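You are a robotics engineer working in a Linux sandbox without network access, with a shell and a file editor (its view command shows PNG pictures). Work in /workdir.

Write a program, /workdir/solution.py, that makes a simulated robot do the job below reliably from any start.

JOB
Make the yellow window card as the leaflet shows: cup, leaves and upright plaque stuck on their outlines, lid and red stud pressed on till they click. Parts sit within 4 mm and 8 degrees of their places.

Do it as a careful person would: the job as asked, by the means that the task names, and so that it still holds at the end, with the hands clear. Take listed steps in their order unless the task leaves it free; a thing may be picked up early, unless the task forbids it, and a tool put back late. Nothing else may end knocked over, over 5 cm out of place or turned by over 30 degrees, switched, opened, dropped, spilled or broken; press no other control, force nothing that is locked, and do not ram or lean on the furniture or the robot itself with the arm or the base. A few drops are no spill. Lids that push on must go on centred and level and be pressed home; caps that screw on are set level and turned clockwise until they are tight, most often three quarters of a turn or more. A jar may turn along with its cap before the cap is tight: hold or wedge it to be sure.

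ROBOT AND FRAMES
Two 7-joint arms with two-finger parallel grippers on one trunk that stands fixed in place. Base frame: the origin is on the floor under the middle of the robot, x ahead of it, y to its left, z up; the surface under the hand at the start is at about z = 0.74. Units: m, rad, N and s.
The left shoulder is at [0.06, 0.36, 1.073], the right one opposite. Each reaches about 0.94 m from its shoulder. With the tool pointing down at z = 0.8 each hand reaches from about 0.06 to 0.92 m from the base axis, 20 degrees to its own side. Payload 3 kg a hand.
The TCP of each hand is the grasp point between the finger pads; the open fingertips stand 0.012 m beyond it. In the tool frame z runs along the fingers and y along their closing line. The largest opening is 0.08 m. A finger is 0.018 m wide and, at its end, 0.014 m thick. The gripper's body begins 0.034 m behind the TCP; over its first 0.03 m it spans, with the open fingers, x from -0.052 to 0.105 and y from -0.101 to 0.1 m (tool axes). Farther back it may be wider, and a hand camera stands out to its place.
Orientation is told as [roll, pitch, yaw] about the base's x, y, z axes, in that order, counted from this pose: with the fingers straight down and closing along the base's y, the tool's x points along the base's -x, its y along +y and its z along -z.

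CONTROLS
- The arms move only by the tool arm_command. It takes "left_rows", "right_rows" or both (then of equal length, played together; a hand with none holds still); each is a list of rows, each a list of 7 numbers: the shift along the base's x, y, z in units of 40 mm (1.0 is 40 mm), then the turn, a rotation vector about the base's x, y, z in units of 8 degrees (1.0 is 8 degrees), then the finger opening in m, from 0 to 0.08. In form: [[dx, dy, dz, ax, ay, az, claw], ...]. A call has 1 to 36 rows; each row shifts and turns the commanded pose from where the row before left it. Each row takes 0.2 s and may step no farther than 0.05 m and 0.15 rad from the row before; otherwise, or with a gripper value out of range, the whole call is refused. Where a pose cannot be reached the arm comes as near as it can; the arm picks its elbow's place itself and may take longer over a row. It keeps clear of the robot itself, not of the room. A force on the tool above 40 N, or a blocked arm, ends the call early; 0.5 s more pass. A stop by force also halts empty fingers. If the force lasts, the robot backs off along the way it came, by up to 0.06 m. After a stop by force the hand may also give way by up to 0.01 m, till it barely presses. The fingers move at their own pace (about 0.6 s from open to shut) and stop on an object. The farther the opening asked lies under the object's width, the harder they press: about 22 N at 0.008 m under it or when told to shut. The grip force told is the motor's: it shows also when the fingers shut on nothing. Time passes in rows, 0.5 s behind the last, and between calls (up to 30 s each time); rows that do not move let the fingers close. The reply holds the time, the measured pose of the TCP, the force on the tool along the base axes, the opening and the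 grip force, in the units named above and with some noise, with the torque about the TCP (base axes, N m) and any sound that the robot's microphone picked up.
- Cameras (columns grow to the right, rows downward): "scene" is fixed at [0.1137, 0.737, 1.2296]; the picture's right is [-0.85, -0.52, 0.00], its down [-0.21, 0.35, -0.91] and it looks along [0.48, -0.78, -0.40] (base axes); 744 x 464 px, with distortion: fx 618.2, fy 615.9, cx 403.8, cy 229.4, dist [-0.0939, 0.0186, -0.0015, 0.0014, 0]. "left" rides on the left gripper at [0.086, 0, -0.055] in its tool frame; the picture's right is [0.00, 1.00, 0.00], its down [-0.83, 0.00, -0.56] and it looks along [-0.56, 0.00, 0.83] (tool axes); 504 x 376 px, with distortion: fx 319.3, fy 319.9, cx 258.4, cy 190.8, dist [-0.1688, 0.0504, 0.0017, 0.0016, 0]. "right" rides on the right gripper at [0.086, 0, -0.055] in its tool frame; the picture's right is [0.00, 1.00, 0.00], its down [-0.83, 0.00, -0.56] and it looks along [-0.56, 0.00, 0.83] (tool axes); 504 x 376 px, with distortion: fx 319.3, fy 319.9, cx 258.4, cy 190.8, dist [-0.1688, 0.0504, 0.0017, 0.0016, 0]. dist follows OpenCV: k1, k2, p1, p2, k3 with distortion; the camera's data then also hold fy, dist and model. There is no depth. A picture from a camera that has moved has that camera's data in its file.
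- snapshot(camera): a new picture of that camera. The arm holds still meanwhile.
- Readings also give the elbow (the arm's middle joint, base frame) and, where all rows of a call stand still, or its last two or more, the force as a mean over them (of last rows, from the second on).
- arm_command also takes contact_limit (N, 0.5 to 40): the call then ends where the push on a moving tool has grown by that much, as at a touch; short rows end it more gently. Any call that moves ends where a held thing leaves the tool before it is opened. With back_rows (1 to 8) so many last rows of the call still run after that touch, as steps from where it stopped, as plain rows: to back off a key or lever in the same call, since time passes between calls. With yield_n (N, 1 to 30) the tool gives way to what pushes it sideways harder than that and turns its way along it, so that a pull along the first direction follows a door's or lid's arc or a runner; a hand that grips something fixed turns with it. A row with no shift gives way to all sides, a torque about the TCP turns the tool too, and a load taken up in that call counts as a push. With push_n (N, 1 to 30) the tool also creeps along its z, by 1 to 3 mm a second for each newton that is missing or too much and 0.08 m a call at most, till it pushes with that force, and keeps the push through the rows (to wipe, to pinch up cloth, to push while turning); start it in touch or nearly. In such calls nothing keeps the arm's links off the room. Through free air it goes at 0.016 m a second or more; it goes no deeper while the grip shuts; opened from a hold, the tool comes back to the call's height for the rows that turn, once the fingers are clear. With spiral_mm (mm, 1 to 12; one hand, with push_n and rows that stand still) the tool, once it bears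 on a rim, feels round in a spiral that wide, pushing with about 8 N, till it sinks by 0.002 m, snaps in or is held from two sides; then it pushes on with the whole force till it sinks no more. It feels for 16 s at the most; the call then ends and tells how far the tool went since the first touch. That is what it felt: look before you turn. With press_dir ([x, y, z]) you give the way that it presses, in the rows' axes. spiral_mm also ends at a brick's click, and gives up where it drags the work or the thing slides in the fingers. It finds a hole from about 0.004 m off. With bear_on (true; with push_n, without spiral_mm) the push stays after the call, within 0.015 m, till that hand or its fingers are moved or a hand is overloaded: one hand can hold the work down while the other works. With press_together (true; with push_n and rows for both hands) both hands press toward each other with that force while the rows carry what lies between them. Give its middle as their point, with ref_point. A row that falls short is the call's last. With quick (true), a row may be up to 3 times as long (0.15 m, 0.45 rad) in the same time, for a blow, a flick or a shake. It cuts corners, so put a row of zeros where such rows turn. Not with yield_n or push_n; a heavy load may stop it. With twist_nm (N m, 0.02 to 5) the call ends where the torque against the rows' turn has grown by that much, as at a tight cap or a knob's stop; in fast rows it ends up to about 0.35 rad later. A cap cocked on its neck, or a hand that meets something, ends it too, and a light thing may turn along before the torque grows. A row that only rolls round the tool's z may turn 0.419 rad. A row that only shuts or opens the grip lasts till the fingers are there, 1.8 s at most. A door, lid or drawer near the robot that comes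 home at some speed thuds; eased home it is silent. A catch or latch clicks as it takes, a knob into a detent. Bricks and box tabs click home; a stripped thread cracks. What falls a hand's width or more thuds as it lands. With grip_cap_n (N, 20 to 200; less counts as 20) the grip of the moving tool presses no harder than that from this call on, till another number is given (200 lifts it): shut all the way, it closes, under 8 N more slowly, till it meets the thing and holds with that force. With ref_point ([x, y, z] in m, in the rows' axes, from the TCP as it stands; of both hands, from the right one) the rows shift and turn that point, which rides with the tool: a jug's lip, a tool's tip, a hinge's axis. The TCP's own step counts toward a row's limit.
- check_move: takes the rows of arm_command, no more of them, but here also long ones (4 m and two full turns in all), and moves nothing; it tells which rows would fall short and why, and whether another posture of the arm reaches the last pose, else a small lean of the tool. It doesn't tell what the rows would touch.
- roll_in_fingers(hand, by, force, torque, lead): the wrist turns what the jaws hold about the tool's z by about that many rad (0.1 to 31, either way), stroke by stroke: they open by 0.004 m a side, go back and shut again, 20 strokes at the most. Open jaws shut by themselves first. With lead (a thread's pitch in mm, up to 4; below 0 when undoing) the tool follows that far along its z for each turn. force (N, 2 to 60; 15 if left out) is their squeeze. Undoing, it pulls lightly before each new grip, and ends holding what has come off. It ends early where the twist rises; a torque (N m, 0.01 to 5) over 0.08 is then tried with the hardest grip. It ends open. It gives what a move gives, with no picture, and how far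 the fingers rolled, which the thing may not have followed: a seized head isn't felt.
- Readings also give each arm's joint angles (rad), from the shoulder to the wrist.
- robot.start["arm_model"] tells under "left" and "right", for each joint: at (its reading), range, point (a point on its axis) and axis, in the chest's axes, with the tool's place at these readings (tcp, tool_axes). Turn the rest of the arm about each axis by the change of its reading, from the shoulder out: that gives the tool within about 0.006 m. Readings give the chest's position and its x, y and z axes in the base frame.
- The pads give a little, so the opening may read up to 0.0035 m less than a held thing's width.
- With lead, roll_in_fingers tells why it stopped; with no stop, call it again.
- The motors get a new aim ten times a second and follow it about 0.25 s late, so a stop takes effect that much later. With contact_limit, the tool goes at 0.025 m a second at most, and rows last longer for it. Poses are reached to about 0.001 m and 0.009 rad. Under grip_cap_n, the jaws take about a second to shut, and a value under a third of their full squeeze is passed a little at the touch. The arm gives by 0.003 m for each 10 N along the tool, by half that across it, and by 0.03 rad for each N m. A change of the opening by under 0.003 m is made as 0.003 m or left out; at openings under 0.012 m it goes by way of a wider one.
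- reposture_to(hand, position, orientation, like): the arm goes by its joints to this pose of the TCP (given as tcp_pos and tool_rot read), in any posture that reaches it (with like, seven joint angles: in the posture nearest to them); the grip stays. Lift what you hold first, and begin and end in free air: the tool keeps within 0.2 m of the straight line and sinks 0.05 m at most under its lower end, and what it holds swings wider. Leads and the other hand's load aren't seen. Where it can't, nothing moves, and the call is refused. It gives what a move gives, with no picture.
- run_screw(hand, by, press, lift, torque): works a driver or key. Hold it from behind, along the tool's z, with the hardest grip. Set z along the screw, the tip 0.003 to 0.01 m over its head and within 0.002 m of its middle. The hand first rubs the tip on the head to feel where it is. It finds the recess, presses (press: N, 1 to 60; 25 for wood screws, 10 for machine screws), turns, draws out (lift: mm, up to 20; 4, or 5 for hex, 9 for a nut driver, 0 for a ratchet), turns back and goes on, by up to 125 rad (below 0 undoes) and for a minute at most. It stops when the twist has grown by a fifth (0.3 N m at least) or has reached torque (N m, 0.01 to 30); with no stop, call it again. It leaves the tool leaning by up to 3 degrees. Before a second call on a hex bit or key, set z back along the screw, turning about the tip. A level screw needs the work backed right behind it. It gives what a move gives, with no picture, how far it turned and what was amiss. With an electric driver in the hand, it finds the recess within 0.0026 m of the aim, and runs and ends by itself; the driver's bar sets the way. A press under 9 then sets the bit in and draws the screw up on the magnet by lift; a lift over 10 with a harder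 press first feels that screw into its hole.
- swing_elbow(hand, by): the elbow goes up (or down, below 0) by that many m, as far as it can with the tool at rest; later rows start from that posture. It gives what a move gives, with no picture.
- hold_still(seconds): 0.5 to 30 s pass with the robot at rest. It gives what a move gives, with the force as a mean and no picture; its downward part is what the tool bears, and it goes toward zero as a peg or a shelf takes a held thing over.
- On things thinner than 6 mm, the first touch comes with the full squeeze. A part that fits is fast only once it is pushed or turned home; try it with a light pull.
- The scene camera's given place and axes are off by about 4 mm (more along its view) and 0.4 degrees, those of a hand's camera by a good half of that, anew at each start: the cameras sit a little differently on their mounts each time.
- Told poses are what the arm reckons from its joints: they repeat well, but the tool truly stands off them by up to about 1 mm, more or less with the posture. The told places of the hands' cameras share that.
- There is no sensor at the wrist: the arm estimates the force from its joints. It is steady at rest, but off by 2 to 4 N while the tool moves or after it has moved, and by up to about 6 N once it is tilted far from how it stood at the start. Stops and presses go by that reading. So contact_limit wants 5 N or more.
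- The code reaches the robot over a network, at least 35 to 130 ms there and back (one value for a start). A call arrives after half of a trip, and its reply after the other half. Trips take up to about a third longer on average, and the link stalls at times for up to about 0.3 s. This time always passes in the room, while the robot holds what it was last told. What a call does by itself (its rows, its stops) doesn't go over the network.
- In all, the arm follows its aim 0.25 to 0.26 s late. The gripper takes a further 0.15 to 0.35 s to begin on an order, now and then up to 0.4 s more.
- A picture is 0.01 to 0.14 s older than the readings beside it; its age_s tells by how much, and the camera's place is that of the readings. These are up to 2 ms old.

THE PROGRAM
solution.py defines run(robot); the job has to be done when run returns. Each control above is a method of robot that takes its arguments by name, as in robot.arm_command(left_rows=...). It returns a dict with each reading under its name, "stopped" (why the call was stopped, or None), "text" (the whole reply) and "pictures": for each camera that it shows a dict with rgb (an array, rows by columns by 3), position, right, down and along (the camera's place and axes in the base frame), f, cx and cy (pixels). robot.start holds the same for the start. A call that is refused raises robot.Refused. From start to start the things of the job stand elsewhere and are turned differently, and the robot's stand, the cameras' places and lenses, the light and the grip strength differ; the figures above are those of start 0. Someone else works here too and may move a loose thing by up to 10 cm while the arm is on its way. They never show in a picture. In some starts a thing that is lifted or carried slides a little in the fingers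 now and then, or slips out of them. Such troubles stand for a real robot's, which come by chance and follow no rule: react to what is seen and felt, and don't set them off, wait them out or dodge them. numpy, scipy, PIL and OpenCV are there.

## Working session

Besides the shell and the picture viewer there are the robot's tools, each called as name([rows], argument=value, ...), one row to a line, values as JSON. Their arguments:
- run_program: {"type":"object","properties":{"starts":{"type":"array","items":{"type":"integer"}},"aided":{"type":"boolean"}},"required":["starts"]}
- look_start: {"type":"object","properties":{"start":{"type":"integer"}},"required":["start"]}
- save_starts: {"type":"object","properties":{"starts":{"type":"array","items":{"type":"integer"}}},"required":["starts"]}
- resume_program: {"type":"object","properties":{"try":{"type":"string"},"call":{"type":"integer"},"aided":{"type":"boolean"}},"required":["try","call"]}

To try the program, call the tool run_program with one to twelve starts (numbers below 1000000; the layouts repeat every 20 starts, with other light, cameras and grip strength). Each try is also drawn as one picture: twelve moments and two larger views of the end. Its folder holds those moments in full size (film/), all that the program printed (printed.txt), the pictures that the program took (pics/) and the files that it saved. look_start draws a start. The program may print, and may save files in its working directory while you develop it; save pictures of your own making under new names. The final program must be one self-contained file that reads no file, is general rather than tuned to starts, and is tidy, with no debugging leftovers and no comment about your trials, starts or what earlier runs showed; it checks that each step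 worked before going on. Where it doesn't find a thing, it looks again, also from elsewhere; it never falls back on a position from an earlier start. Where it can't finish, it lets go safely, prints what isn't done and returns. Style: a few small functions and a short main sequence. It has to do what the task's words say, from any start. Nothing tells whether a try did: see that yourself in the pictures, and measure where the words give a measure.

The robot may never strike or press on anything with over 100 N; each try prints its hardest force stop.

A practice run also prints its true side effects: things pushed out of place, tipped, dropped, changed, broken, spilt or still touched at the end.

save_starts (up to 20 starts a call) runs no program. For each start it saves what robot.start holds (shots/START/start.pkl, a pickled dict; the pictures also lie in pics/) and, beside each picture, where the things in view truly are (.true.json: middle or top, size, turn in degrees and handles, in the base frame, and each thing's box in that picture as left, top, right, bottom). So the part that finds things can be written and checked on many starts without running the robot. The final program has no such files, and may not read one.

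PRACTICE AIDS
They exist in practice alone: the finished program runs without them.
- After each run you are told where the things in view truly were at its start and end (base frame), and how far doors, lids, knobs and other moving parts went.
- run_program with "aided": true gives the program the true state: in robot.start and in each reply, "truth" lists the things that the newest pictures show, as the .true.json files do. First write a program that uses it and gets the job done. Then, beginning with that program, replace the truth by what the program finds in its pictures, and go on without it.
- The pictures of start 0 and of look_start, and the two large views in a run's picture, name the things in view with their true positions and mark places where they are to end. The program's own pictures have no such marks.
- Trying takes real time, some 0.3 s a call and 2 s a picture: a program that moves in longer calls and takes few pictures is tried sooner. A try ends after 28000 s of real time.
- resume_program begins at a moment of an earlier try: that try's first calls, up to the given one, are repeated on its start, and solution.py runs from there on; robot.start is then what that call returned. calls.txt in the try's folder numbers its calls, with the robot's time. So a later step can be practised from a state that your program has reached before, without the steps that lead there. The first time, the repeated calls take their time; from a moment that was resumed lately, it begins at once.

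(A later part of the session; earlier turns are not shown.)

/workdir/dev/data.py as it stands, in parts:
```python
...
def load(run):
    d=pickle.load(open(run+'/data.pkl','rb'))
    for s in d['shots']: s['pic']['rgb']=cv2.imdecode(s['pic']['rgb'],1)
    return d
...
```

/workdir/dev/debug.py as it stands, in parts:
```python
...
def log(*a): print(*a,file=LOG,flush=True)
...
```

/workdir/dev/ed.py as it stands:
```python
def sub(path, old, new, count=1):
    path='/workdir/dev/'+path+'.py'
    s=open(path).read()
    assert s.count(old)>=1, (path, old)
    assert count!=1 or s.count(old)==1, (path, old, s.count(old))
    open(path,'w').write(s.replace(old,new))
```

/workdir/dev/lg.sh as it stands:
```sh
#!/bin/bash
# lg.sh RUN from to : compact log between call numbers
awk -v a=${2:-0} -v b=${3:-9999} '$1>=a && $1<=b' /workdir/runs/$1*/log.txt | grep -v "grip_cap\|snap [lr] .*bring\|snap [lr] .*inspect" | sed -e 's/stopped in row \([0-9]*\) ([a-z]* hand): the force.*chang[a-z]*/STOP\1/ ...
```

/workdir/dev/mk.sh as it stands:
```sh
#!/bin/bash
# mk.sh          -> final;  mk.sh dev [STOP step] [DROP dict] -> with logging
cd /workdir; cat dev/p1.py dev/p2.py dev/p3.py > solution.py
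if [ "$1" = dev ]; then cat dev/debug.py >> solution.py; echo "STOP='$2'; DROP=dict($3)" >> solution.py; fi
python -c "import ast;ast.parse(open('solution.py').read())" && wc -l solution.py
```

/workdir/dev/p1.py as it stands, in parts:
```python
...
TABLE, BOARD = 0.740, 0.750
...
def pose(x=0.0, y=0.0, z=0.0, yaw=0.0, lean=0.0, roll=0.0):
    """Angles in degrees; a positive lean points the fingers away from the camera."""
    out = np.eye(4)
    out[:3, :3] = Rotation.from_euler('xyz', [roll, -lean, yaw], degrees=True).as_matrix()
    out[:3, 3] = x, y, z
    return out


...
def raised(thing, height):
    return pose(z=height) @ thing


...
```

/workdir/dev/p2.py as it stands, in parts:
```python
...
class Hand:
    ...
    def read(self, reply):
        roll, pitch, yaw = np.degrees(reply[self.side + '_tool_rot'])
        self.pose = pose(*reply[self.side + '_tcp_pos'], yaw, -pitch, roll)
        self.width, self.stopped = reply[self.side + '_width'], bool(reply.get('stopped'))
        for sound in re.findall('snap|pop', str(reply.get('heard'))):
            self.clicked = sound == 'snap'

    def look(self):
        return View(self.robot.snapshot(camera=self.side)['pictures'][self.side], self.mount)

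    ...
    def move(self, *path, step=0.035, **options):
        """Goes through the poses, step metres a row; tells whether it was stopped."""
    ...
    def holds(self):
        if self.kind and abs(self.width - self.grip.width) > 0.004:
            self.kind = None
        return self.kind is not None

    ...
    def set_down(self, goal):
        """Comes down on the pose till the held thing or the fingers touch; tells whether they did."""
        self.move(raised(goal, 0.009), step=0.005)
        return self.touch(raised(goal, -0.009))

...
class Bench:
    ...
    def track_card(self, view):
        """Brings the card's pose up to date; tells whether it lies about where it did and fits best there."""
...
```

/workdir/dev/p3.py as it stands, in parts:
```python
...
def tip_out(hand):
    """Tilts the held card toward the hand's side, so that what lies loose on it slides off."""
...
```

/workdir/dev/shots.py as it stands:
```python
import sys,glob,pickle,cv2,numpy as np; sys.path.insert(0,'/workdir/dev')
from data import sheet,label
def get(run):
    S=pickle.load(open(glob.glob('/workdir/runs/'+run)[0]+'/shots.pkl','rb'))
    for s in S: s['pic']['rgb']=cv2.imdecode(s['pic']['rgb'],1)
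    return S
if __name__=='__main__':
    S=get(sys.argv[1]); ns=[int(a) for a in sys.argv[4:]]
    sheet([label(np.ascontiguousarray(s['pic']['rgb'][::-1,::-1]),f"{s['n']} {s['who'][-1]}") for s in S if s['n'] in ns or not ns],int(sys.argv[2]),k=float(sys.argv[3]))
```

View /tmp/a.png

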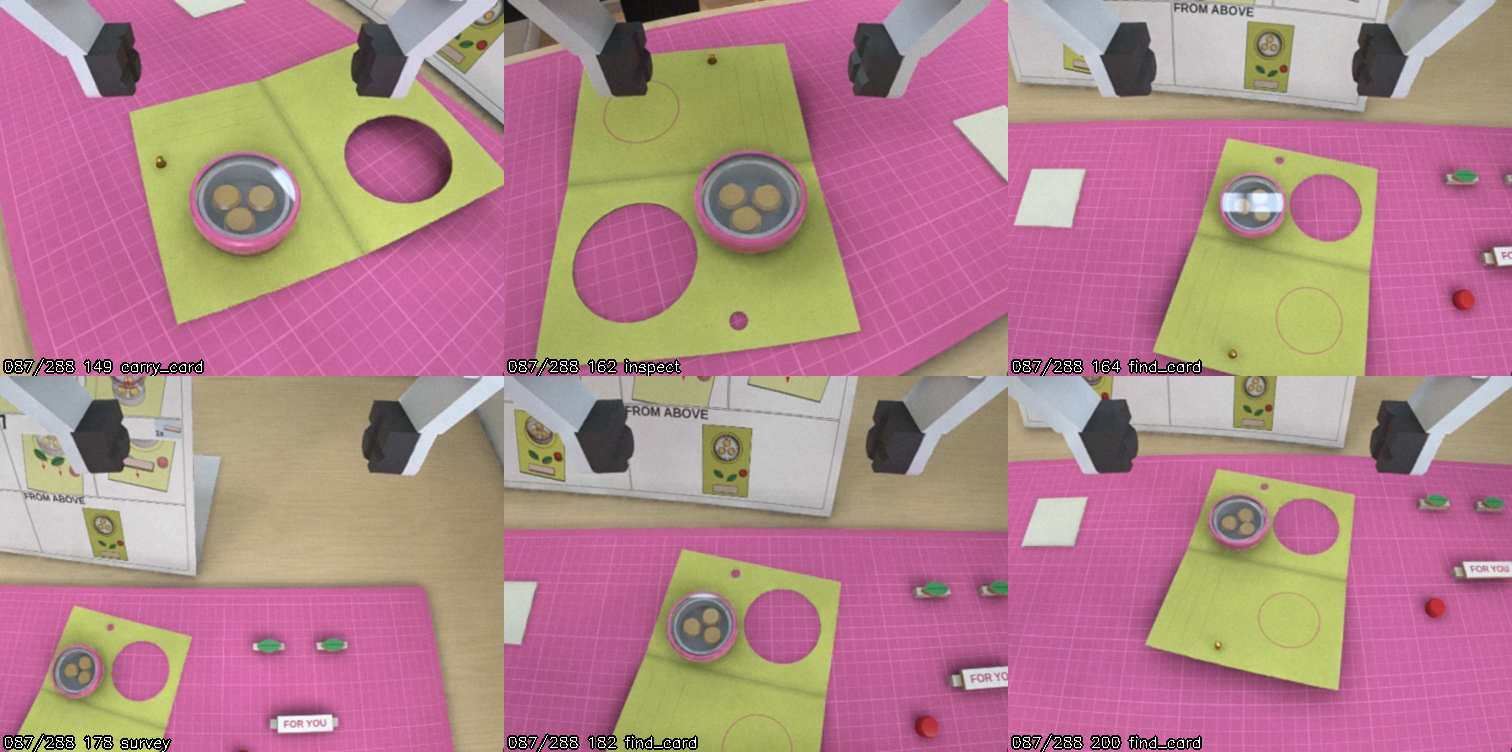

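```bash
cd /workdir; cat dev/res.sh; for d in runs/083_start* runs/085_start* runs/087_start*; do python - "$d" <<'E'
import sys,re,pickle,numpy as np
d=sys.argv[1]; L=open(d+'/log.txt').read().split('\n')
for i,l in enumerate(L):
    if 'snap' in l and l.endswith('carry_card'):
        n=int(l.split()[0]); out=[]
        for m in L[i+1:i+5]:
            if m.split() and m.split()[0].isdigit() and int(m.split()[0]) in (n+2,n+3): out.append(re.sub(r"\{.*\}","",m)[8:])
        S=[s for s in pickle.load(open(d+'/shots.pkl','rb')) if s['n']==n][0]
        from scipy.spatial.transform import Rotation as R
        a=R.from_matrix(S['pose'][:3,:3]).as_euler('xyz',degrees=True)
        lid=[x for x in S['truth'] if x['name']=='shaker lid']
        print(d[5:],np.round(a,1),[' '.join(o.split()) for o in out])
        break
E
done
```

```text
#!/bin/bash
# res.sh 053_start337 CALL 'second leaf' [drops] : build a solution.py for resume_program (CALL must be an arm_command, hands empty)
cd /workdir; dev/mk.sh dev "from:$3" "$4"
python - "$1" "$2" >> solution.py <<'P'
import sys; sys.path.insert(0,'/workdir/dev')
from shots import get
exec(open('/workdir/dev/p1.py').read())
S=get(sys.argv[1]); s=[s for s in S if s['n']<=int(sys.argv[2])][-1]
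seen={(x['name'][9:],tuple(x['centre'])) for a in S[:4] for x in a['truth'] if 'stick-on' in x['name']}
print('STATE=',dict(mount={a['side']:a['mount'].tolist() for a in S},board=s['board'].tolist(),card=s['card'].tolist(),card_kind=s['card_kind'],
  rails=[(k,pose(*c[:2],.753,90*(k=='leaf')).tolist()) for k,c in seen]))
P
083_start260 [ -0.3  -0.2 -49.9] ['r z 0.7753 w 0.0718 F [-0.9, -1.5, 1.9]', 'r z 0.7753 w 0.055 F [-0.6, 0.4, 1.3]']
083_start261 [ 0.  -0.3 40.4] ['r z 0.7746 w 0.0718 F [-0.3, 0.4, 0.6]', 'r z 0.7748 w 0.0544 F [0.2, 0.7, 0.4]']
083_start262 [ 0.3 -0.1 -4.6] ['r z 0.7757 w 0.072 F [0.2, -0.6, 1.6]', 'r z 0.7755 w 0.055 F [0.1, -0.6, 1.6]']
083_start263 [-0.2 -0.2  2.1] ['l z 0.7758 w 0.0714 F [0.2, 2.9, 2.4]', 'l z 0.7759 w 0.0551 F [0.2, 2.8, 2.4]']
083_start264 [ -0.6  -0.2 -69.2] ['r z 0.7759 w 0.0724 F [-0.1, 0.2, 1.2]', 'r z 0.776 w 0.0543 F [0.8, 0.4, 0.9]']
083_start265 [-0.1  0.  -7. ] ['l z 0.7757 w 0.0718 F [-0.2, -0.1, 2.1]', 'l z 0.7758 w 0.0543 F [-0.2, 0.0, 2.1]']
083_start266 [-0.1 -0.3 49.8] ['r z 0.7753 w 0.0718 F [-0.5, -0.9, -0.8]', 'r z 0.7754 w 0.055 F [-0.4, -0.9, -0.7]']
083_start267 [  0.6   0.8 -21.2] ['l z 0.7756 w 0.0724 F [1.2, 1.6, 0.0]', 'l z 0.7756 w 0.0544 F [1.1, 1.5, 0.0]']
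083_start268 [ 0.5  0.2 56.8] ['r z 0.7757 w 0.072 F [1.0, 0.6, 1.0]', 'r z 0.7757 w 0.0547 F [1.1, 0.5, 1.0]']
083_start269 [ -0.2   0.3 -31.2] ['r z 0.7754 w 0.0723 F [-2.8, 2.1, -0.7]', 'r z 0.7755 w 0.0551 F [-3.0, 2.1, -0.6]']
083_start270 [-0.3  0.7 -6.4] ['r z 0.7764 w 0.0718 F [1.4, 0.1, 1.6]', 'r z 0.7764 w 0.0549 F [1.3, 0.1, 1.6]']
083_start274 [-0.1 -0.1 99.1] ['r z 0.7749 w 0.0722 F [-0.2, 0.4, 0.2]', 'r z 0.7749 w 0.0546 F [-0.5, 0.2, -0.5]']
085_start271 [ -0.1  -0.2 -48.5] ['r z 0.7765 w 0.0719 F [0.3, -0.3, 1.1]', 'r z 0.7765 w 0.0548 F [0.1, -0.2, 1.2]']
085_start272 [ 0.  -8.1 90. ] ['r z 0.7773 w 0.0723 F [0.7, 1.4, -0.3]', 'r z 0.7767 w 0.0551 F [0.5, 1.2, -0.5]']
085_start273 [ 0.3 -0.3 20.4] ['l z 0.7756 w 0.0718 F [0.2, 1.3, 0.0]', 'l z 0.7755 w 0.0546 F [0.0, 1.4, -0.1]']
085_start276 [ 0.3  0.1 -0.7] ['r z 0.7761 w 0.072 F [0.5, -3.1, 2.8]', 'r z 0.7762 w 0.0548 F [1.0, -2.7, 2.8]']
085_start277 [ 0.3  0.  13.7] ['r z 0.7756 w 0.0721 F [0.4, 0.9, 2.7]', 'r z 0.7757 w 0.0547 F [0.3, 0.9, 2.6]']
085_start278 [  0.2   0.  -11.5] ['r z 0.7753 w 0.0722 F [-0.4, -0.6, 1.9]', 'r z 0.7754 w 0.0547 F [0.4, -0.1, 2.1]']
085_start279 [-0.2  0.6  7.5] ['l z 0.775 w 0.0715 F [1.1, 0.3, 0.9]', 'l z 0.775 w 0.055 F [1.3, 0.3, 0.7]']
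085_start281 [ 0.  -0.2 41. ] ['r z 0.7753 w 0.072 F [-0.8, -0.7, 2.8]', 'r z 0.7753 w 0.0545 F [-0.7, -0.3, 2.0]']
085_start282 [  0.1   0.4 -15.9] ['r z 0.7758 w 0.072 F [0.3, 1.1, 0.6]', 'r z 0.7759 w 0.0542 F [0.3, 1.1, 0.6]']
085_start284 [ -0.2  -0.4 -69. ] ['r z 0.7757 w 0.0724 F [1.4, -0.7, 0.2]', 'r z 0.7758 w 0.0544 F [2.3, 0.8, -0.3]']
085_start287 [  0.2   0.3 -21.7] ['l z 0.7756 w 0.0725 F [0.8, -1.1, 0.0]', 'l z 0.7757 w 0.0547 F [0.8, -1.2, -0.1]']
087_start280 [ -0.3   0.3 -49.8] ['r z 0.7759 w 0.072 F [0.3, 0.7, 1.7]', 'r z 0.7759 w 0.055 F [0.5, 0.6, 1.6]']
087_start283 [-0.4 -0.2  1.7] ['l z 0.7762 w 0.0723 F [1.2, 1.4, 0.3]', 'l z 0.7764 w 0.0549 F [0.8, 1.5, 2.8]']
087_start285 [-0.3  0.4 -6.5] ['l z 0.7761 w 0.0718 F [-0.5, 0.3, -0.6]', 'l z 0.7759 w 0.0545 F [-0.7, 0.1, -0.5]']
087_start286 [ 0.2 -0.2 40.1] ['r z 0.7756 w 0.0718 F [-0.7, 0.8, 0.8]', 'r z 0.7755 w 0.0542 F [-0.6, 0.9, 0.8]']
087_start288 [ 0.1  0.1 57.1] ['r z 0.775 w 0.072 F [-0.8, 0.0, -0.2]', 'r z 0.7751 w 0.0549 F [-1.2, -0.2, -0.2]']
087_start289 [ -0.1   0.6 -31.2] ['r z 0.7759 w 0.0726 F [-1.5, 0.9, -0.4]', 'r z 0.7758 w 0.0547 F [-1.0, 0.6, -0.3]']
087_start290 [-0.8  0.4 -6.8] ['r z 0.776 w 0.0722 F [-1.4, 1.7, 0.3]', 'r z 0.776 w 0.0554 F [-1.4, 1.7, 0.4]']
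087_start291 [ -0.3   0.1 -47.5] ['r z 0.7762 w 0.0719 F [-0.9, -1.9, -1.3]', 'r z 0.7762 w 0.0546 F [-0.9, -2.0, -1.3]']
087_start292 [  0.2 -14.9  85.3] ['r z 0.777 w 0.0714 F [1.4, -2.2, -0.6]', 'r z 0.7769 w 0.0547 F [-0.2, -0.7, 0.5]']
087_start293 [ 0.3 -0.3 20. ] ['l z 0.7755 w 0.0718 F [0.0, -1.5, -1.5]', 'l z 0.7756 w 0.0545 F [-0.1, -1.6, -1.4]']
087_start294 [-0.2  0.  98.9] ['r z 0.7752 w 0.072 F [-1.4, 0.8, 0.3]', 'r z 0.7754 w 0.0547 F [0.0, 0.4, -0.6]']
087_start295 [ -0.3 -14.8 -21.8] ['l z 0.7778 w 0.0721 F [-1.5, 0.0, 1.9]', 'l z 0.7779 w 0.0547 F [-1.5, -0.7, 3.0]']
```

```bash
cd /workdir; cp solution.py /tmp/keep.py; cat > solution.py <<'E'
def run(robot):
    def go(dz=0,dy=0,n=1,w=0.0,**k):
        d=robot.arm_command(right_rows=[[0,dy/40/n,dz/40/n,0,0,0,w]]*n,**k); return d
    def see(tag):
        d=robot.snapshot(camera='right')
        print(tag,d['right_tcp_pos'],d['right_width'],d['right_wrist_force'],[(x['name'][-4:],x['centre'],x['yaw'],x['tilt']) for x in d['truth'] if x['name'][-4:] in('card',' cup')])
    see('start')
    go(n=2,grip_cap_n=200); see('shut')
    go(dz=2,n=4); see('2mm')
    go(dz=8,n=8); see('10mm')
    go(dz=25,n=3); see('35mm')
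E
```

```text
(no output)
```

resume_program(try="087_start288", call=151, aided=true)

```text
start 288: the program crashed; ended at 226 s after 1 calls; force stops 0; side effects: none; picture: runs/088_start288/film.png
truly, at the start (base frame, m): yellow window card middle [0.562, -0.043, 0.754], turned 167.0 degrees; shaker cup middle [0.52, 0.113, 0.758], turned -131.0 degrees; gold shaker bead middle [0.536, 0.289, 0.754], turned 139.0 degrees; gold shaker bead middle [0.646, 0.089, 0.754], turned 58.0 degrees; gold shaker bead middle [0.736, 0.323, 0.754], turned -89.0 degrees; stick-on leaf middle [0.68, -0.235, 0.761], turned -90.0 degrees; stick-on leaf middle [0.68, -0.305, 0.761], turned -90.0 degrees; stick-on plaque middle [0.6, -0.27, 0.761], turned -90.0 degrees; shaker lid middle [0.614, 0.336, 0.755], turned -104.0 degrees; red press stud middle [0.566, -0.207, 0.755], turned 137.0 degrees; pink project board middle [0.59, -0.035, 0.749], turned -90.0 degrees; yellow window card cover middle [0.661, -0.057, 0.76], turned to 11.0 degrees (shut 180.0, open 0.0); window card leaflet middle [0.888, 0.047, 0.873], turned -97.0 degrees
truly, at the end (base frame, m): yellow window card middle [0.562, -0.043, 0.754], turned 167.0 degrees; shaker cup middle [0.555, -0.071, 0.76], turned -134.0 degrees; gold shaker bead middle [0.549, -0.063, 0.759], turned 135.0 degrees; gold shaker bead middle [0.564, -0.074, 0.759], turned 53.0 degrees; gold shaker bead middle [0.547, -0.079, 0.759], turned -86.0 degrees; stick-on plaque middle [0.6, -0.27, 0.761], turned -90.0 degrees; shaker lid middle [0.555, -0.071, 0.766], turned -107.0 degrees; pink project board middle [0.59, -0.035, 0.749], turned -90.0 degrees; yellow window card cover middle [0.66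, -0.056, 0.761], turned to 11.3 degrees (shut 180.0, open 0.0); window card leaflet middle [0.888, 0.047, 0.873], turned -97.0 degrees
truly, parts that move: yellow window card cover turns from 180 (shut) to 0 (open) degrees: 11 at the start, 11 to 11.3 on the way, 11.3 at the end
Traceback (most recent call last):
  File "solution.py", line 7, in run
    see('start')
    ~~~^^^^^^^^^
  File "solution.py", line 6, in see
    print(tag,d['right_tcp_pos'],d['right_width'],d['right_wrist_force'],[(x['name'][-4:],x['centre'],x['yaw'],x['tilt']) for x in d['truth'] if x['name'][-4:] in('card',' cup')])
              ~^^^^^^^^^^^^^^^^^
KeyError: 'right_tcp_pos'
```

```bash
cd /workdir; cat > solution.py <<'E'
def run(robot):
    def go(dz=0,dy=0,n=1,w=0.0,**k):
        d=robot.arm_command(right_rows=[[0,dy/40/n,dz/40/n,0,0,0,w]]*n,**k); print(d['right_tcp_pos'],d['right_tool_rot'],d['right_width'],d['right_wrist_force'],d.get('heard'))
    def see(tag):
        d=robot.snapshot(camera='right')
        print(tag,[(x['name'][-4:],x['centre'],x['yaw'],x['tilt']) for x in d['truth'] if x['name'][-4:] in('card',' cup')])
    go(n=2,grip_cap_n=200); see('shut')
    go(dz=2,n=4); see('2mm')
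    go(dz=8,n=8); see('10mm')
    go(dz=25,n=3); see('35mm')
E
```

```text
(no output)
```

resume_program(try="087_start288", call=151, aided=true)

```text
start 288: the program ran to its end; ended at 232 s after 8 calls; force stops 0; side effects: wcard lid is still touched; picture: runs/089_start288/film.png
truly, at the start (base frame, m): yellow window card middle [0.562, -0.043, 0.754], turned 167.0 degrees; shaker cup middle [0.52, 0.113, 0.758], turned -131.0 degrees; gold shaker bead middle [0.536, 0.289, 0.754], turned 139.0 degrees; gold shaker bead middle [0.646, 0.089, 0.754], turned 58.0 degrees; gold shaker bead middle [0.736, 0.323, 0.754], turned -89.0 degrees; stick-on leaf middle [0.68, -0.235, 0.761], turned -90.0 degrees; stick-on leaf middle [0.68, -0.305, 0.761], turned -90.0 degrees; stick-on plaque middle [0.6, -0.27, 0.761], turned -90.0 degrees; shaker lid middle [0.614, 0.336, 0.755], turned -104.0 degrees; red press stud middle [0.566, -0.207, 0.755], turned 137.0 degrees; pink project board middle [0.59, -0.035, 0.749], turned -90.0 degrees; yellow window card cover middle [0.661, -0.057, 0.76], turned to 11.0 degrees (shut 180.0, open 0.0); window card leaflet middle [0.888, 0.047, 0.873], turned -97.0 degrees
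truly, at the end (base frame, m): yellow window card middle [0.562, -0.043, 0.754], turned 167.0 degrees; shaker cup middle [0.554, -0.071, 0.794], turned -134.0 degrees; gold shaker bead middle [0.548, -0.063, 0.793], turned 135.0 degrees; gold shaker bead middle [0.564, -0.073, 0.793], turned 53.0 degrees; gold shaker bead middle [0.547, -0.079, 0.793], turned -86.0 degrees; stick-on plaque middle [0.6, -0.27, 0.761], turned -90.0 degrees; shaker lid middle [0.555, -0.071, 0.801], turned -107.0 degrees; pink project board middle [0.59, -0.035, 0.749], turned -90.0 degrees; yellow window card cover middle [0.66, -0.057, 0.761], turned to 11.3 degrees (shut 180.0, open 0.0); window card leaflet middle [0.888, 0.047, 0.873], turned -97.0 degrees
truly, parts that move: yellow window card cover turns from 180 (shut) to 0 (open) degrees: 11 at the start, 11 to 11.3 on the way, 11.3 at the end
[0.5547, -0.0721, 0.775] [0.004, 0.003, 0.997] 0.0549 [-1.2, -0.2, -0.2] None
shut [('card', [0.562, -0.043, 0.754], 167.0, 0), (' cup', [0.554, -0.071, 0.76], -134.0, 0)]
[0.5546, -0.072, 0.7769] [0.004, 0.003, 0.997] 0.0549 [-0.3, 0.4, -1.1] None
2mm [('card', [0.562, -0.043, 0.754], 167.0, 0), (' cup', [0.554, -0.071, 0.762], -134.0, 0)]
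[0.5545, -0.0719, 0.7842] [0.004, 0.003, 0.997] 0.0549 [-0.2, -0.3, -0.2] None
10mm [('card', [0.562, -0.043, 0.754], 167.0, 0), (' cup', [0.554, -0.071, 0.769], -134.0, 0)]
[0.5544, -0.0724, 0.8093] [0.003, 0.004, 0.999] 0.0549 [-1.0, -0.8, -0.1] None
35mm [('card', [0.562, -0.043, 0.754], 167.0, 0), (' cup', [0.554, -0.071, 0.794], -134.0, 0)]
```

```bash
cd /workdir; cat > solution.py <<'E'
import math
def run(robot):
    S={}
    def go(dz=0,dy=0,n=1,w=0.0,**k):
        c,s=math.cos(.997),math.sin(.997)
        d=robot.arm_command(right_rows=[[-s*dy/40/n,c*dy/40/n,dz/40/n,0,0,0,w]]*n,**k); S['p']=d['right_tcp_pos']; return d
    def to(z,n,w,**k): return go(dz=(z-S['p'][2])*1000,n=n,w=w,**k)
    def see(tag):
        d=robot.snapshot(camera='right')
        print(tag,S['p'],[(x['name'][-4:],x['centre'],x['yaw'],x['tilt']) for x in d['truth'] if x['name'][-4:] in('card',' cup')])
    def test(tag,**k):
        go(n=2,**k); go(dz=10,n=2); see(tag); to(.775,10,0,contact_limit=6); go(dz=1); go(n=2,w=.058); go(n=2,w=.072)
    def press(f):
        go(dz=30,n=2,w=.072); go(n=2); to(.775,20,0,contact_limit=6); go(n=8,push_n=f,press_dir=[0,0,-1]); go(dz=20,n=2); go(n=2,w=.072); to(.775,6,.072)
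    go(w=.072)
    test('cap20',grip_cap_n=20)
    for i in range(3):
        press(10); test('after press',grip_cap_n=200)
E
```

```text
(no output)
```

resume_program(try="087_start288", call=151, aided=true)

```text
start 288: the program ran to its end; ended at 305 s after 50 calls; force stops 0; side effects: none; picture: runs/090_start288/film.png
truly, at the start (base frame, m): yellow window card middle [0.562, -0.043, 0.754], turned 167.0 degrees; shaker cup middle [0.52, 0.113, 0.758], turned -131.0 degrees; gold shaker bead middle [0.536, 0.289, 0.754], turned 139.0 degrees; gold shaker bead middle [0.646, 0.089, 0.754], turned 58.0 degrees; gold shaker bead middle [0.736, 0.323, 0.754], turned -89.0 degrees; stick-on leaf middle [0.68, -0.235, 0.761], turned -90.0 degrees; stick-on leaf middle [0.68, -0.305, 0.761], turned -90.0 degrees; stick-on plaque middle [0.6, -0.27, 0.761], turned -90.0 degrees; shaker lid middle [0.614, 0.336, 0.755], turned -104.0 degrees; red press stud middle [0.566, -0.207, 0.755], turned 137.0 degrees; pink project board middle [0.59, -0.035, 0.749], turned -90.0 degrees; yellow window card cover middle [0.661, -0.057, 0.76], turned to 11.0 degrees (shut 180.0, open 0.0); window card leaflet middle [0.888, 0.047, 0.873], turned -97.0 degrees
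truly, at the end (base frame, m): yellow window card middle [0.564, -0.042, 0.754], turned 166.0 degrees; shaker cup middle [0.556, -0.071, 0.76], turned -136.0 degrees; gold shaker bead middle [0.55, -0.062, 0.759], turned 133.0 degrees; gold shaker bead middle [0.566, -0.073, 0.759], turned 52.0 degrees; gold shaker bead middle [0.549, -0.078, 0.759], turned -87.0 degrees; stick-on plaque middle [0.6, -0.27, 0.761], turned -90.0 degrees; shaker lid middle [0.557, -0.071, 0.766], turned -108.0 degrees; pink project board middle [0.59, -0.035, 0.749], turned -90.0 degrees; yellow window card cover middle [0.662, -0.058, 0.76], turned to 11.0 degrees (shut 180.0, open 0.0); window card leaflet middle [0.888, 0.047, 0.873], turned -97.0 degrees
truly, parts that move: yellow window card cover turns from 180 (shut) to 0 (open) degrees: 11 at the start, 11 to 11.3 on the way, 11 at the end
cap20 [0.555, -0.0718, 0.7847] [('card', [0.561, -0.042, 0.764], 167.0, 0), (' cup', [0.554, -0.071, 0.769], -134.0, 0)]
after press [0.5547, -0.0721, 0.7856] [('card', [0.562, -0.042, 0.764], 167.0, 0), (' cup', [0.555, -0.071, 0.769], -135.0, 0)]
after press [0.555, -0.0723, 0.785] [('card', [0.563, -0.042, 0.764], 166.0, 0), (' cup', [0.555, -0.07, 0.77], -136.0, 0)]
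after press [0.555, -0.072, 0.7855] [('card', [0.563, -0.041, 0.763], 165.0, 0), (' cup', [0.556, -0.069, 0.769], -136.0, 0)]
```

```bash
cd /workdir; cat > solution.py <<'E'
import math
def run(robot):
    S={}
    c,s=math.cos(.997),math.sin(.997)
    def go(dz=0,dy=0,n=1,w=0.0,roll=0,**k):
        d=robot.arm_command(right_rows=[[-s*dy/40/n,c*dy/40/n,dz/40/n,c*roll/8/n,s*roll/8/n,0,w]]*n,**k); S['p']=d['right_tcp_pos']; return d
    def to(z,n,w,**k): return go(dz=(z-S['p'][2])*1000,n=n,w=w,**k)
    def see():
        d=robot.snapshot(camera='right')
        return [x['centre'][2] for x in d['truth'] if x['name'][-4:]=='card'][0]>.758
    def test(mode,dy,roll):
        go(dy=dy,roll=roll,n=2,w=.072)
        if mode=='staged': go(n=2,w=.060,grip_cap_n=200)
        go(n=2,grip_cap_n=20 if mode=='cap' else 200); go(dz=10,n=2,roll=-roll); ok=see(); to(.775,10,0,contact_limit=6); go(dz=1); go(n=2,w=.058); go(n=2,w=.072)
        press(10); return ok
    def press(f):
        go(dz=30,n=2,w=.072); go(n=2); to(.775,20,0,contact_limit=6); go(n=8,push_n=f,press_dir=[0,0,-1]); go(dz=20,n=2); go(n=2,w=.072); to(.7755,6,.072)
    go(w=.072)
    for mode in 'cap','fast','staged':
        print(mode,[(dy,roll,test(mode,dy,roll)) for dy,roll in ((1,0),(-1,0),(2,0),(-2,0),(4,0),(-4,0),(1,.8),(-1,.8),(1,-.8),(-1,-.8),(0,1.5),(0,-1.5))])
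E
```

```text
(no output)
```

resume_program(try="087_start288", call=151, aided=true)

```text
start 288: the program ran to its end; ended at 1108 s after 553 calls; force stops 0; side effects: none; picture: runs/091_start288/film.png
truly, at the start (base frame, m): yellow window card middle [0.562, -0.043, 0.754], turned 167.0 degrees; shaker cup middle [0.52, 0.113, 0.758], turned -131.0 degrees; gold shaker bead middle [0.536, 0.289, 0.754], turned 139.0 degrees; gold shaker bead middle [0.646, 0.089, 0.754], turned 58.0 degrees; gold shaker bead middle [0.736, 0.323, 0.754], turned -89.0 degrees; stick-on leaf middle [0.68, -0.235, 0.761], turned -90.0 degrees; stick-on leaf middle [0.68, -0.305, 0.761], turned -90.0 degrees; stick-on plaque middle [0.6, -0.27, 0.761], turned -90.0 degrees; shaker lid middle [0.614, 0.336, 0.755], turned -104.0 degrees; red press stud middle [0.566, -0.207, 0.755], turned 137.0 degrees; pink project board middle [0.59, -0.035, 0.749], turned -90.0 degrees; yellow window card cover middle [0.661, -0.057, 0.76], turned to 11.0 degrees (shut 180.0, open 0.0); window card leaflet middle [0.888, 0.047, 0.873], turned -97.0 degrees
truly, at the end (base frame, m): yellow window card middle [0.572, -0.026, 0.754], turned 161.0 degrees; shaker cup middle [0.566, -0.055, 0.759], turned -139.0 degrees; gold shaker bead middle [0.562, -0.05, 0.759], turned 134.0 degrees; gold shaker bead middle [0.575, -0.06, 0.759], turned 47.0 degrees; gold shaker bead middle [0.559, -0.066, 0.759], turned -88.0 degrees; stick-on plaque middle [0.6, -0.27, 0.761], turned -90.0 degrees; shaker lid middle [0.566, -0.055, 0.766], turned -112.0 degrees; pink project board middle [0.59, -0.035, 0.749], turned -90.0 degrees; yellow window card cover middle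 [0.669, -0.05, 0.76], turned to 10.6 degrees (shut 180.0, open 0.0); window card leaflet middle [0.888, 0.047, 0.873], turned -97.0 degrees
truly, parts that move: yellow window card cover turns from 180 (shut) to 0 (open) degrees: 11 at the start, 10.6 to 11.3 on the way, 10.6 at the end
cap [(1, 0, True), (-1, 0, True), (2, 0, True), (-2, 0, True), (4, 0, True), (-4, 0, True), (1, 0.8, True), (-1, 0.8, True), (1, -0.8, True), (-1, -0.8, True), (0, 1.5, True), (0, -1.5, True)]
fast [(1, 0, True), (-1, 0, True), (2, 0, True), (-2, 0, True), (4, 0, True), (-4, 0, True), (1, 0.8, True), (-1, 0.8, True), (1, -0.8, True), (-1, -0.8, True), (0, 1.5, True), (0, -1.5, True)]
staged [(1, 0, True), (-1, 0, True), (2, 0, True), (-2, 0, True), (4, 0, True), (-4, 0, True), (1, 0.8, True), (-1, 0.8, True), (1, -0.8, True), (-1, -0.8, True), (0, 1.5, True), (0, -1.5, True)]
```

```bash
cd /workdir; cat > /tmp/t.py <<'E'
import math
def run(robot):
    c,s=math.cos(.997),math.sin(.997)
    def go(dz=0,dy=0,n=1,w=0.0,roll=0,**k):
        return robot.arm_command(right_rows=[[-s*dy/40/n,c*dy/40/n,dz/40/n,c*roll/8/n,s*roll/8/n,0,w]]*n,**k)
    go(dy=DY,dz=DZ,n=2,w=.072); go(n=2,grip_cap_n=200); go(dz=10,n=2)
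    d=robot.snapshot(camera='right'); print(DY,DZ,'card came along',[x['centre'][2] for x in d['truth'] if x['name'][-4:]=='card'][0]>.758)
E
(cat /tmp/t.py; echo "DY,DZ=0.8,1") > solution.py
```

```text
(no output)
```

resume_program(try="087_start288", call=151, aided=true)

```text
start 288: the program ran to its end; ended at 229 s after 4 calls; force stops 0; side effects: wcard lid is still touched; picture: runs/092_start288/film.png
truly, at the start (base frame, m): yellow window card middle [0.562, -0.043, 0.754], turned 167.0 degrees; shaker cup middle [0.52, 0.113, 0.758], turned -131.0 degrees; gold shaker bead middle [0.536, 0.289, 0.754], turned 139.0 degrees; gold shaker bead middle [0.646, 0.089, 0.754], turned 58.0 degrees; gold shaker bead middle [0.736, 0.323, 0.754], turned -89.0 degrees; stick-on leaf middle [0.68, -0.235, 0.761], turned -90.0 degrees; stick-on leaf middle [0.68, -0.305, 0.761], turned -90.0 degrees; stick-on plaque middle [0.6, -0.27, 0.761], turned -90.0 degrees; shaker lid middle [0.614, 0.336, 0.755], turned -104.0 degrees; red press stud middle [0.566, -0.207, 0.755], turned 137.0 degrees; pink project board middle [0.59, -0.035, 0.749], turned -90.0 degrees; yellow window card cover middle [0.661, -0.057, 0.76], turned to 11.0 degrees (shut 180.0, open 0.0); window card leaflet middle [0.888, 0.047, 0.873], turned -97.0 degrees
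truly, at the end (base frame, m): yellow window card middle [0.561, -0.042, 0.754], turned 167.0 degrees; shaker cup middle [0.554, -0.071, 0.769], turned -134.0 degrees; gold shaker bead middle [0.549, -0.063, 0.768], turned 135.0 degrees; gold shaker bead middle [0.564, -0.074, 0.769], turned 53.0 degrees; gold shaker bead middle [0.547, -0.079, 0.768], turned -86.0 degrees; stick-on plaque middle [0.6, -0.27, 0.761], turned -90.0 degrees; shaker lid middle [0.554, -0.071, 0.776], turned -107.0 degrees; pink project board middle [0.59, -0.035, 0.749], turned -90.0 degrees; yellow window card cover middle [0.66, -0.056, 0.761], turned to 11.3 degrees (shut 180.0, open 0.0); window card leaflet middle [0.888, 0.047, 0.873], turned -97.0 degrees
truly, parts that move: yellow window card cover turns from 180 (shut) to 0 (open) degrees: 11 at the start, 11 to 11.3 on the way, 11.3 at the end
0.8 1 card came along False
```

```bash
cd /workdir; (cat /tmp/t.py; echo "DY,DZ=0,0") > solution.py
```

```text
(no output)
```

resume_program(try="087_start288", call=151, aided=true)

```text
start 288: the program ran to its end; ended at 229 s after 4 calls; force stops 0; side effects: wcard lid is still touched; picture: runs/093_start288/film.png
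truly, at the start (base frame, m): yellow window card middle [0.562, -0.043, 0.754], turned 167.0 degrees; shaker cup middle [0.52, 0.113, 0.758], turned -131.0 degrees; gold shaker bead middle [0.536, 0.289, 0.754], turned 139.0 degrees; gold shaker bead middle [0.646, 0.089, 0.754], turned 58.0 degrees; gold shaker bead middle [0.736, 0.323, 0.754], turned -89.0 degrees; stick-on leaf middle [0.68, -0.235, 0.761], turned -90.0 degrees; stick-on leaf middle [0.68, -0.305, 0.761], turned -90.0 degrees; stick-on plaque middle [0.6, -0.27, 0.761], turned -90.0 degrees; shaker lid middle [0.614, 0.336, 0.755], turned -104.0 degrees; red press stud middle [0.566, -0.207, 0.755], turned 137.0 degrees; pink project board middle [0.59, -0.035, 0.749], turned -90.0 degrees; yellow window card cover middle [0.661, -0.057, 0.76], turned to 11.0 degrees (shut 180.0, open 0.0); window card leaflet middle [0.888, 0.047, 0.873], turned -97.0 degrees
truly, at the end (base frame, m): yellow window card middle [0.561, -0.043, 0.754], turned 167.0 degrees; shaker cup middle [0.555, -0.071, 0.769], turned -134.0 degrees; gold shaker bead middle [0.549, -0.063, 0.769], turned 135.0 degrees; gold shaker bead middle [0.564, -0.074, 0.769], turned 53.0 degrees; gold shaker bead middle [0.547, -0.079, 0.769], turned -86.0 degrees; stick-on plaque middle [0.6, -0.27, 0.761], turned -90.0 degrees; shaker lid middle [0.555, -0.071, 0.776], turned -107.0 degrees; pink project board middle [0.59, -0.035, 0.749], turned -90.0 degrees; yellow window card cover middle [0.66, -0.057, 0.761], turned to 11.3 degrees (shut 180.0, open 0.0); window card leaflet middle [0.888, 0.047, 0.873], turned -97.0 degrees
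truly, parts that move: yellow window card cover turns from 180 (shut) to 0 (open) degrees: 11 at the start, 11 to 11.3 on the way, 11.3 at the end
0 0 card came along False
```

```bash
cd /workdir; (sed 's/grip_cap_n=200/grip_cap_n=20/' /tmp/t.py; echo "DY,DZ=0.8,1") > solution.py
```

```text
(no output)
```

resume_program(try="087_start288", call=151, aided=true)

```text
start 288: the program ran to its end; ended at 230 s after 4 calls; force stops 0; side effects: wcard lid is still touched; picture: runs/094_start288/film.png
truly, at the start (base frame, m): yellow window card middle [0.562, -0.043, 0.754], turned 167.0 degrees; shaker cup middle [0.52, 0.113, 0.758], turned -131.0 degrees; gold shaker bead middle [0.536, 0.289, 0.754], turned 139.0 degrees; gold shaker bead middle [0.646, 0.089, 0.754], turned 58.0 degrees; gold shaker bead middle [0.736, 0.323, 0.754], turned -89.0 degrees; stick-on leaf middle [0.68, -0.235, 0.761], turned -90.0 degrees; stick-on leaf middle [0.68, -0.305, 0.761], turned -90.0 degrees; stick-on plaque middle [0.6, -0.27, 0.761], turned -90.0 degrees; shaker lid middle [0.614, 0.336, 0.755], turned -104.0 degrees; red press stud middle [0.566, -0.207, 0.755], turned 137.0 degrees; pink project board middle [0.59, -0.035, 0.749], turned -90.0 degrees; yellow window card cover middle [0.661, -0.057, 0.76], turned to 11.0 degrees (shut 180.0, open 0.0); window card leaflet middle [0.888, 0.047, 0.873], turned -97.0 degrees
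truly, at the end (base frame, m): yellow window card middle [0.561, -0.042, 0.754], turned 167.0 degrees; shaker cup middle [0.554, -0.071, 0.769], turned -134.0 degrees; gold shaker bead middle [0.549, -0.063, 0.769], turned 135.0 degrees; gold shaker bead middle [0.564, -0.073, 0.769], turned 53.0 degrees; gold shaker bead middle [0.547, -0.078, 0.769], turned -86.0 degrees; stick-on plaque middle [0.6, -0.27, 0.761], turned -90.0 degrees; shaker lid middle [0.555, -0.071, 0.776], turned -107.0 degrees; pink project board middle [0.59, -0.035, 0.749], turned -90.0 degrees; yellow window card cover middle [0.66, -0.056, 0.761], turned to 11.3 degrees (shut 180.0, open 0.0); window card leaflet middle [0.888, 0.047, 0.873], turned -97.0 degrees
truly, parts that move: yellow window card cover turns from 180 (shut) to 0 (open) degrees: 11 at the start, 11 to 11.3 on the way, 11.3 at the end
0.8 1 card came along False
```

```bash
cd /workdir; (sed 's/grip_cap_n=200/grip_cap_n=20/' /tmp/t.py; echo "DY,DZ=-1.5,2.5") > solution.py
```

```text
(no output)
```

resume_program(try="087_start288", call=151, aided=true)

```text
start 288: the program ran to its end; ended at 230 s after 4 calls; force stops 0; side effects: wcard lid is still touched; picture: runs/095_start288/film.png
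truly, at the start (base frame, m): yellow window card middle [0.562, -0.043, 0.754], turned 167.0 degrees; shaker cup middle [0.52, 0.113, 0.758], turned -131.0 degrees; gold shaker bead middle [0.536, 0.289, 0.754], turned 139.0 degrees; gold shaker bead middle [0.646, 0.089, 0.754], turned 58.0 degrees; gold shaker bead middle [0.736, 0.323, 0.754], turned -89.0 degrees; stick-on leaf middle [0.68, -0.235, 0.761], turned -90.0 degrees; stick-on leaf middle [0.68, -0.305, 0.761], turned -90.0 degrees; stick-on plaque middle [0.6, -0.27, 0.761], turned -90.0 degrees; shaker lid middle [0.614, 0.336, 0.755], turned -104.0 degrees; red press stud middle [0.566, -0.207, 0.755], turned 137.0 degrees; pink project board middle [0.59, -0.035, 0.749], turned -90.0 degrees; yellow window card cover middle [0.661, -0.057, 0.76], turned to 11.0 degrees (shut 180.0, open 0.0); window card leaflet middle [0.888, 0.047, 0.873], turned -97.0 degrees
truly, at the end (base frame, m): yellow window card middle [0.563, -0.043, 0.764], turned 167.0 degrees; shaker cup middle [0.556, -0.072, 0.769], turned -134.0 degrees; gold shaker bead middle [0.55, -0.064, 0.769], turned 135.0 degrees; gold shaker bead middle [0.565, -0.074, 0.769], turned 53.0 degrees; gold shaker bead middle [0.548, -0.079, 0.769], turned -86.0 degrees; stick-on plaque middle [0.6, -0.27, 0.761], turned -90.0 degrees; shaker lid middle [0.556, -0.072, 0.776], turned -107.0 degrees; pink project board middle [0.59, -0.035, 0.749], turned -90.0 degrees; yellow window card cover middle [0.661, -0.057, 0.77], turned to 11.3 degrees (shut 180.0, open 0.0); window card leaflet middle [0.888, 0.047, 0.873], turned -97.0 degrees
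truly, parts that move: yellow window card cover turns from 180 (shut) to 0 (open) degrees: 11 at the start, 11 to 11.3 on the way, 11.3 at the end
-1.5 2.5 card came along True
```

```bash
cd /workdir; cat > /tmp/e.py <<'E'
import sys; sys.path.insert(0,'dev')
from ed import sub
sub('p3','''def carry_card(bench, target, tipper=None):
    """Carries the card by its lid to the target, turning it over the middle of the board."""
''','''def swing_card(bench, hand, grip, target):
    """Takes the lifted card to the target, turning it over the middle of the board."""
    goal = raised(target @ grip, 0.035)
    middle = pose(bench.board[0].mean() - 0.04, target[1, 3], goal[2, 3])
    hand.move(*(np.c_[p[:, :3], middle[:, 3]] for p in (hand.pose, goal)), goal, step=0.02)
    bench.card = hand.pose @ np.linalg.inv(grip)
    bench.card[2, 3] = BOARD


def carry_card(bench, target, tipper=None):
    """Carries the card by its lid to the target; a cup that comes off is stuck on again first."""
''')
sub('p3','''            if tipper:
                tip_out(hand)
            goal = raised(target @ grip, 0.035)
            middle = pose(bench.board[0].mean() - 0.04, target[1, 3], goal[2, 3])
            path = [np.c_[p[:, :3], middle[:, 3]] for p in (hand.pose, goal)]
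            hand.move(*path, goal, step=0.02)
            bench.card = hand.pose @ np.linalg.inv(grip)
            bench.card[2, 3] = BOARD
            if hand.holds():
                hand.set_down(target @ grip)
''','''            if not bench.track_card(hand.look()):
                if tipper:
                    tip_out(hand)
                swing_card(bench, hand, grip, target)
            if hand.holds():
                hand.set_down(bench.card @ grip)
''')
E
python /tmp/e.py; dev/lg.sh 087_start292 0 999 150 | grep -v "track_card True\|repost\|  snap\|check_hold True\|   [lr] c" | sed -n 1,90p
```

```text
0 === step cup
15 survey {'cup': 1, 'lid': 2, 'bead': 3, 'stud': 1, 'leaf': 2, 'plaque': 1} card [669.4 -135.3 750.2][-90.0 0.2 0]
23 grasp True right cup [614.8 75.3 749.7][0 -0.1 0.3] grip [ 0. -0.  0.] 
35 inspect cup 1.0 [0.3 -0.7 -0.1][0 0 -0.2]Terr[-1.6 -0.6 0.4] yaw-77.0
39     r {'push_n': 10} z 0.779 w 0.0365 F [-2.8, -0.8, 11.6]  
42 inspect cup 1.0 [0.3 -0.7 -0.2][0 -0.1 -0.2]Terr[-1.4 -0.4 0.3] yaw-77.0
42 === step beads
50 grasp True right bead [684.2 86.4 750.0][0 0 0] grip [ 0. -0.  0.] 
63 inspect bead 1.0 [-12.0 0 0][0 0 0]Terr[0.7 -0.3 -0.1] yaw-133.0
71 grasp True right bead [766.7 -94.3 749.9][0 0 0] grip [ 0. -0.  0.] 
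84 inspect bead 0.72 [-12.0 -2.0 0][0 0 0]Terr[-1.4 -0.8 0.1] yaw-133.0 [4.0 -10.0 0][0 0 0]Terr[-0.6 0.3 0.3] yaw34.0
96 grasp True left bead [532.3 176.0 750.0][0 0 0] grip [ 0. 15.  0.] 
97 STOPTEXT stopped in row 15 (left hand): the held thing left the tool; the commanded pose is now the measured one [0.7049, -0.1386, 0.8207] [0.55, 1
97     l {} z 0.8207 w 0 F [0.1, -0.2, -0.3] stopped in row 15 (left hand): the held thing left the tool; 
101 check_hold False None [1.0, 1.0, 0.47] [-5.1 0 -17.2][0 -15.0 0] 
103 inspect bead 0.57 [-12.0 0 0][0 0 0]Terr[1.2 -0.3 0.6] yaw-131.0 [6.0 -10.0 0][0 0 0]Terr[1.0 -0.2 0.7] yaw35.0 [10.0 8.0 0][0 0 0]Terr[-1.0 -0.3 
103 === step lid
111 grasp True left lid [770.6 75.2 750.6][0.2 -0.7 0.2] grip [ 0. 15.  0.] 
123 inspect lid 1.0 [0.3 2.4 -0.1][90.4 3.3 -1.0]Terr[1.1 0.2 -0.6] yaw-44.0 tilt2
127     l {'push_n': 25} z 0.7843 w 0 F [-6.0, 5.4, 24.3]  
141 grasp True right lid [700.2 -136.3 759.7][0 2.5 -1.7] grip [ 0. -0.  0.] 
153 inspect lid 1.0 [-0.2 1.6 0.1][90.5 2.2 -1.2]Terr[0.1 -0.6 -1.3] yaw-44.0 tilt2
157     r {'push_n': 25} z 0.7821 w 0 F [-11.0, -6.1, 24.6]  
167 grasp True right lid [699.6 -133.6 760.0][0 2.0 -2.2] grip [ 0. -0.  0.] 
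176 set_aside [670.0 -251.2 750.0][0 0 0]
186 inspect bead 0.55 [-12.0 -2.0 0][0 0 0]Terr[-1.3 2.2 0.1] yaw-130.0 [0 -12.0 0][0 0 0]Terr[-1.5 2.3 0.2] yaw31.0 [10.0 0 0][0 0 0]Terr[-2.6 1.2 0.
196 inspect bead 0 [-10.0 0 0][0 0 0]Terr[0.3 -1.0 -0.1] yaw-130.0 [2.0 -10.0 0][0 0 0]Terr[1.2 -0.9 0.1] yaw31.0 [12.0 2.0 0][0 0 0]Terr[0.1 -2.0 0.1
206 track_card False 0.66 [664.9 -134.5 750.3][-90.6 0.6 -0.1] Terr[8.9 7.6 0.3] yaw-93.0
208 find_card [655.0 -142.8 750.0][-93.2 0.3 0.1] Terr[-1.0 -0.8 0] yaw-93.0
209 inspect bead 0.85 [-12.0 0 0][0 0 0]Terr[-0.1 0.2 -0.2] yaw-132.0 [0 -10.0 0][0 0 0]Terr[0.3 -0.2 -0.2] yaw28.0 [10.0 2.0 0][0 0 0]Terr[-0.3 -1.8 
219 track_card False 0.74 [655.0 -142.8 750.0][-93.2 0.3 0.1] Terr[-9.0 8.2 0] yaw-94.0
221 find_card [663.0 -152.1 749.8][-94.3 0.3 0] Terr[-1.0 -1.1 -0.2] yaw-94.0
222 inspect bead 0 [-12.0 0 0][0 0 0]Terr[1.1 -0.6 -0.4] yaw-133.0 [0 -10.0 0][0 0 0]Terr[1.2 -0.8 -0.4] yaw27.0 [10.0 2.0 0][0 0 0]Terr[-0.6 -2.7 -0.
222 level_beads [([0.692, -0.142, 0.759], -133.0, 0), ([0.694, -0.162, 0.759], 5.0, 0), ([0.681, -0.153, 0.759], 27.0, 0)]
230 grasp True right lid [669.0 -252.0 749.6][0 -0.1 -0.2] grip [20. -0.  0.] 
242 inspect lid 1.0 [-0.2 0.5 0][0 -0.1 -0.1]Terr[-0.4 0 -0.5] yaw-57.0
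246     r {'push_n': 25} z 0.7819 w 0 F [-7.0, -3.1, 25.8]  
249 inspect lid 1.0 [0 0.3 0][0 -0.1 -0.1]Terr[-0.5 -0.5 -0.5] yaw-57.0
253     r {'push_n': 10} z 0.7825 w 0 F [-1.5, -1.2, 9.3]  
256 inspect lid 1.0 [-0.1 0.3 0][0 0 0]Terr[-0.7 -0.4 -0.4] yaw-57.0
256 === step fold
264 grasp True right stud [567.0 -82.6 750.0][0 0 0] grip [ 0. -0.  0.] 
273 set_aside [510.0 -194.0 750.0][0 0 0]
288 inspect lid 0.85 [-0.7 0.1 0.1][0 0 0]Terr[-1.7 0.2 0] yaw-53.0
292     r {'push_n': 10} z 0.7842 w 0 F [-0.9, -1.9, 9.9]  
295 inspect lid 1.0 [-0.6 0.1 0.2][0 -0.1 0]Terr[-1.3 0.2 0] yaw-53.0
301 find_card [620.4 -35.1 750.9][-90.4 0 0.1] Terr[-0.6 -0.1 0.9] yaw-91.0
307     r {'push_n': 15, 'bear_on': True} z 0.7656 w 0.079 F [-6.7, 0.1, 14.8]  
314 is_shut True
314 === step stud
322 grasp True right stud [509.3 -193.9 750.0][0 0 0] grip [ 0. 12.  0.] 
335 inspect stud 1.0 [0.2 -0.1 0.1][0 0 0]Terr[-1.2 -0.7 0.8] yaw-14.0
336 === step first leaf
347 grasp True right leaf [728.8 -354.7 759.2][89.9 0 0] grip [ 0. -0.  0.] 
359 inspect leaf 1.0 [-0.7 0 -0.1][0 0 0]Terr[-1.6 0.1 0.1] yaw-125.0
363     r {'push_n': 10} z 0.7692 w 0 F [-3.1, -2.7, 9.4]  
366 inspect leaf 1.0 [-0.8 0 -0.1][0.2 0 0]Terr[-1.0 -0.6 -0.1] yaw-125.0
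366 === step second leaf
374 grasp True right leaf [729.1 -284.9 758.8][90.2 0 0] grip [ 0. -0.  0.] 
386 inspect leaf 1.0 [-0.3 -0.5 -0.1][0.1 0 0]Terr[-1.8 -0.2 0.7] yaw125.0
390     r {'push_n': 10} z 0.7693 w 0 F [-4.1, -1.7, 10.2]  
393 inspect leaf 1.0 [-0.3 -0.7 -0.1][0.2 0 0]Terr[-1.6 -0.1 0.7] yaw125.0
393 === step plaque
401 grasp True right plaque [649.2 -320.2 757.7][-0.1 0 0] grip [ 0. -0.  0.] 
402 STOPTEXT stopped in row 7 (right hand): the held thing left the tool; the commanded pose is now the measured one [0.5944, -0.1369, 0.8055] [0.401,
402     r {} z 0.8055 w 0 F [-1.4, -1.0, -0.9] stopped in row 7 (right hand): the held thing left the tool; 
406 check_hold False None [0.54, 0.54, 1.0] [0 0 -12.5][0 0 0] 
408 inspect plaque 0 
424 survey {'cup': 1, 'lid': 1, 'bead': 2, 'stud': 1, 'leaf': 2, 'plaque': 1} card [624.5 -38.6 750.8][-90.2 -0.1 0.1]
432 grasp True right plaque [612.6 -198.1 750.5][-0.1 0 0] grip [ 0. -0.  0.] 
435 STOPTEXT stopped in row 4 (right hand): the held thing left the tool; the commanded pose is now the measured one [0.5634, 0373, 0.7833] [0.469, 0.
435     r {} z 0.7833 w 0.0448 F [-2.9, -1.8, 0.6] stopped in row 4 (right hand): the held thing left the tool; 
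439 check_hold False None [0.57, 0.24, 0.24] [0.1 -0.1 -14.4][0.2 0.9 0] 
441 inspect plaque 1.0 [-1.5 0.3 -0.2][0 -0.1 0]Terr[-1.5 -1.0 0.6] yaw-90.0
445     r {'push_n': 10} z 0.7692 w 0 F [-2.2, -3.5, 10.6]  
448 inspect plaque 1.0 [-1.6 0.3 -0.1][0.1 0 0]Terr[-1.7 -0.5 0.4] yaw-90.0
```

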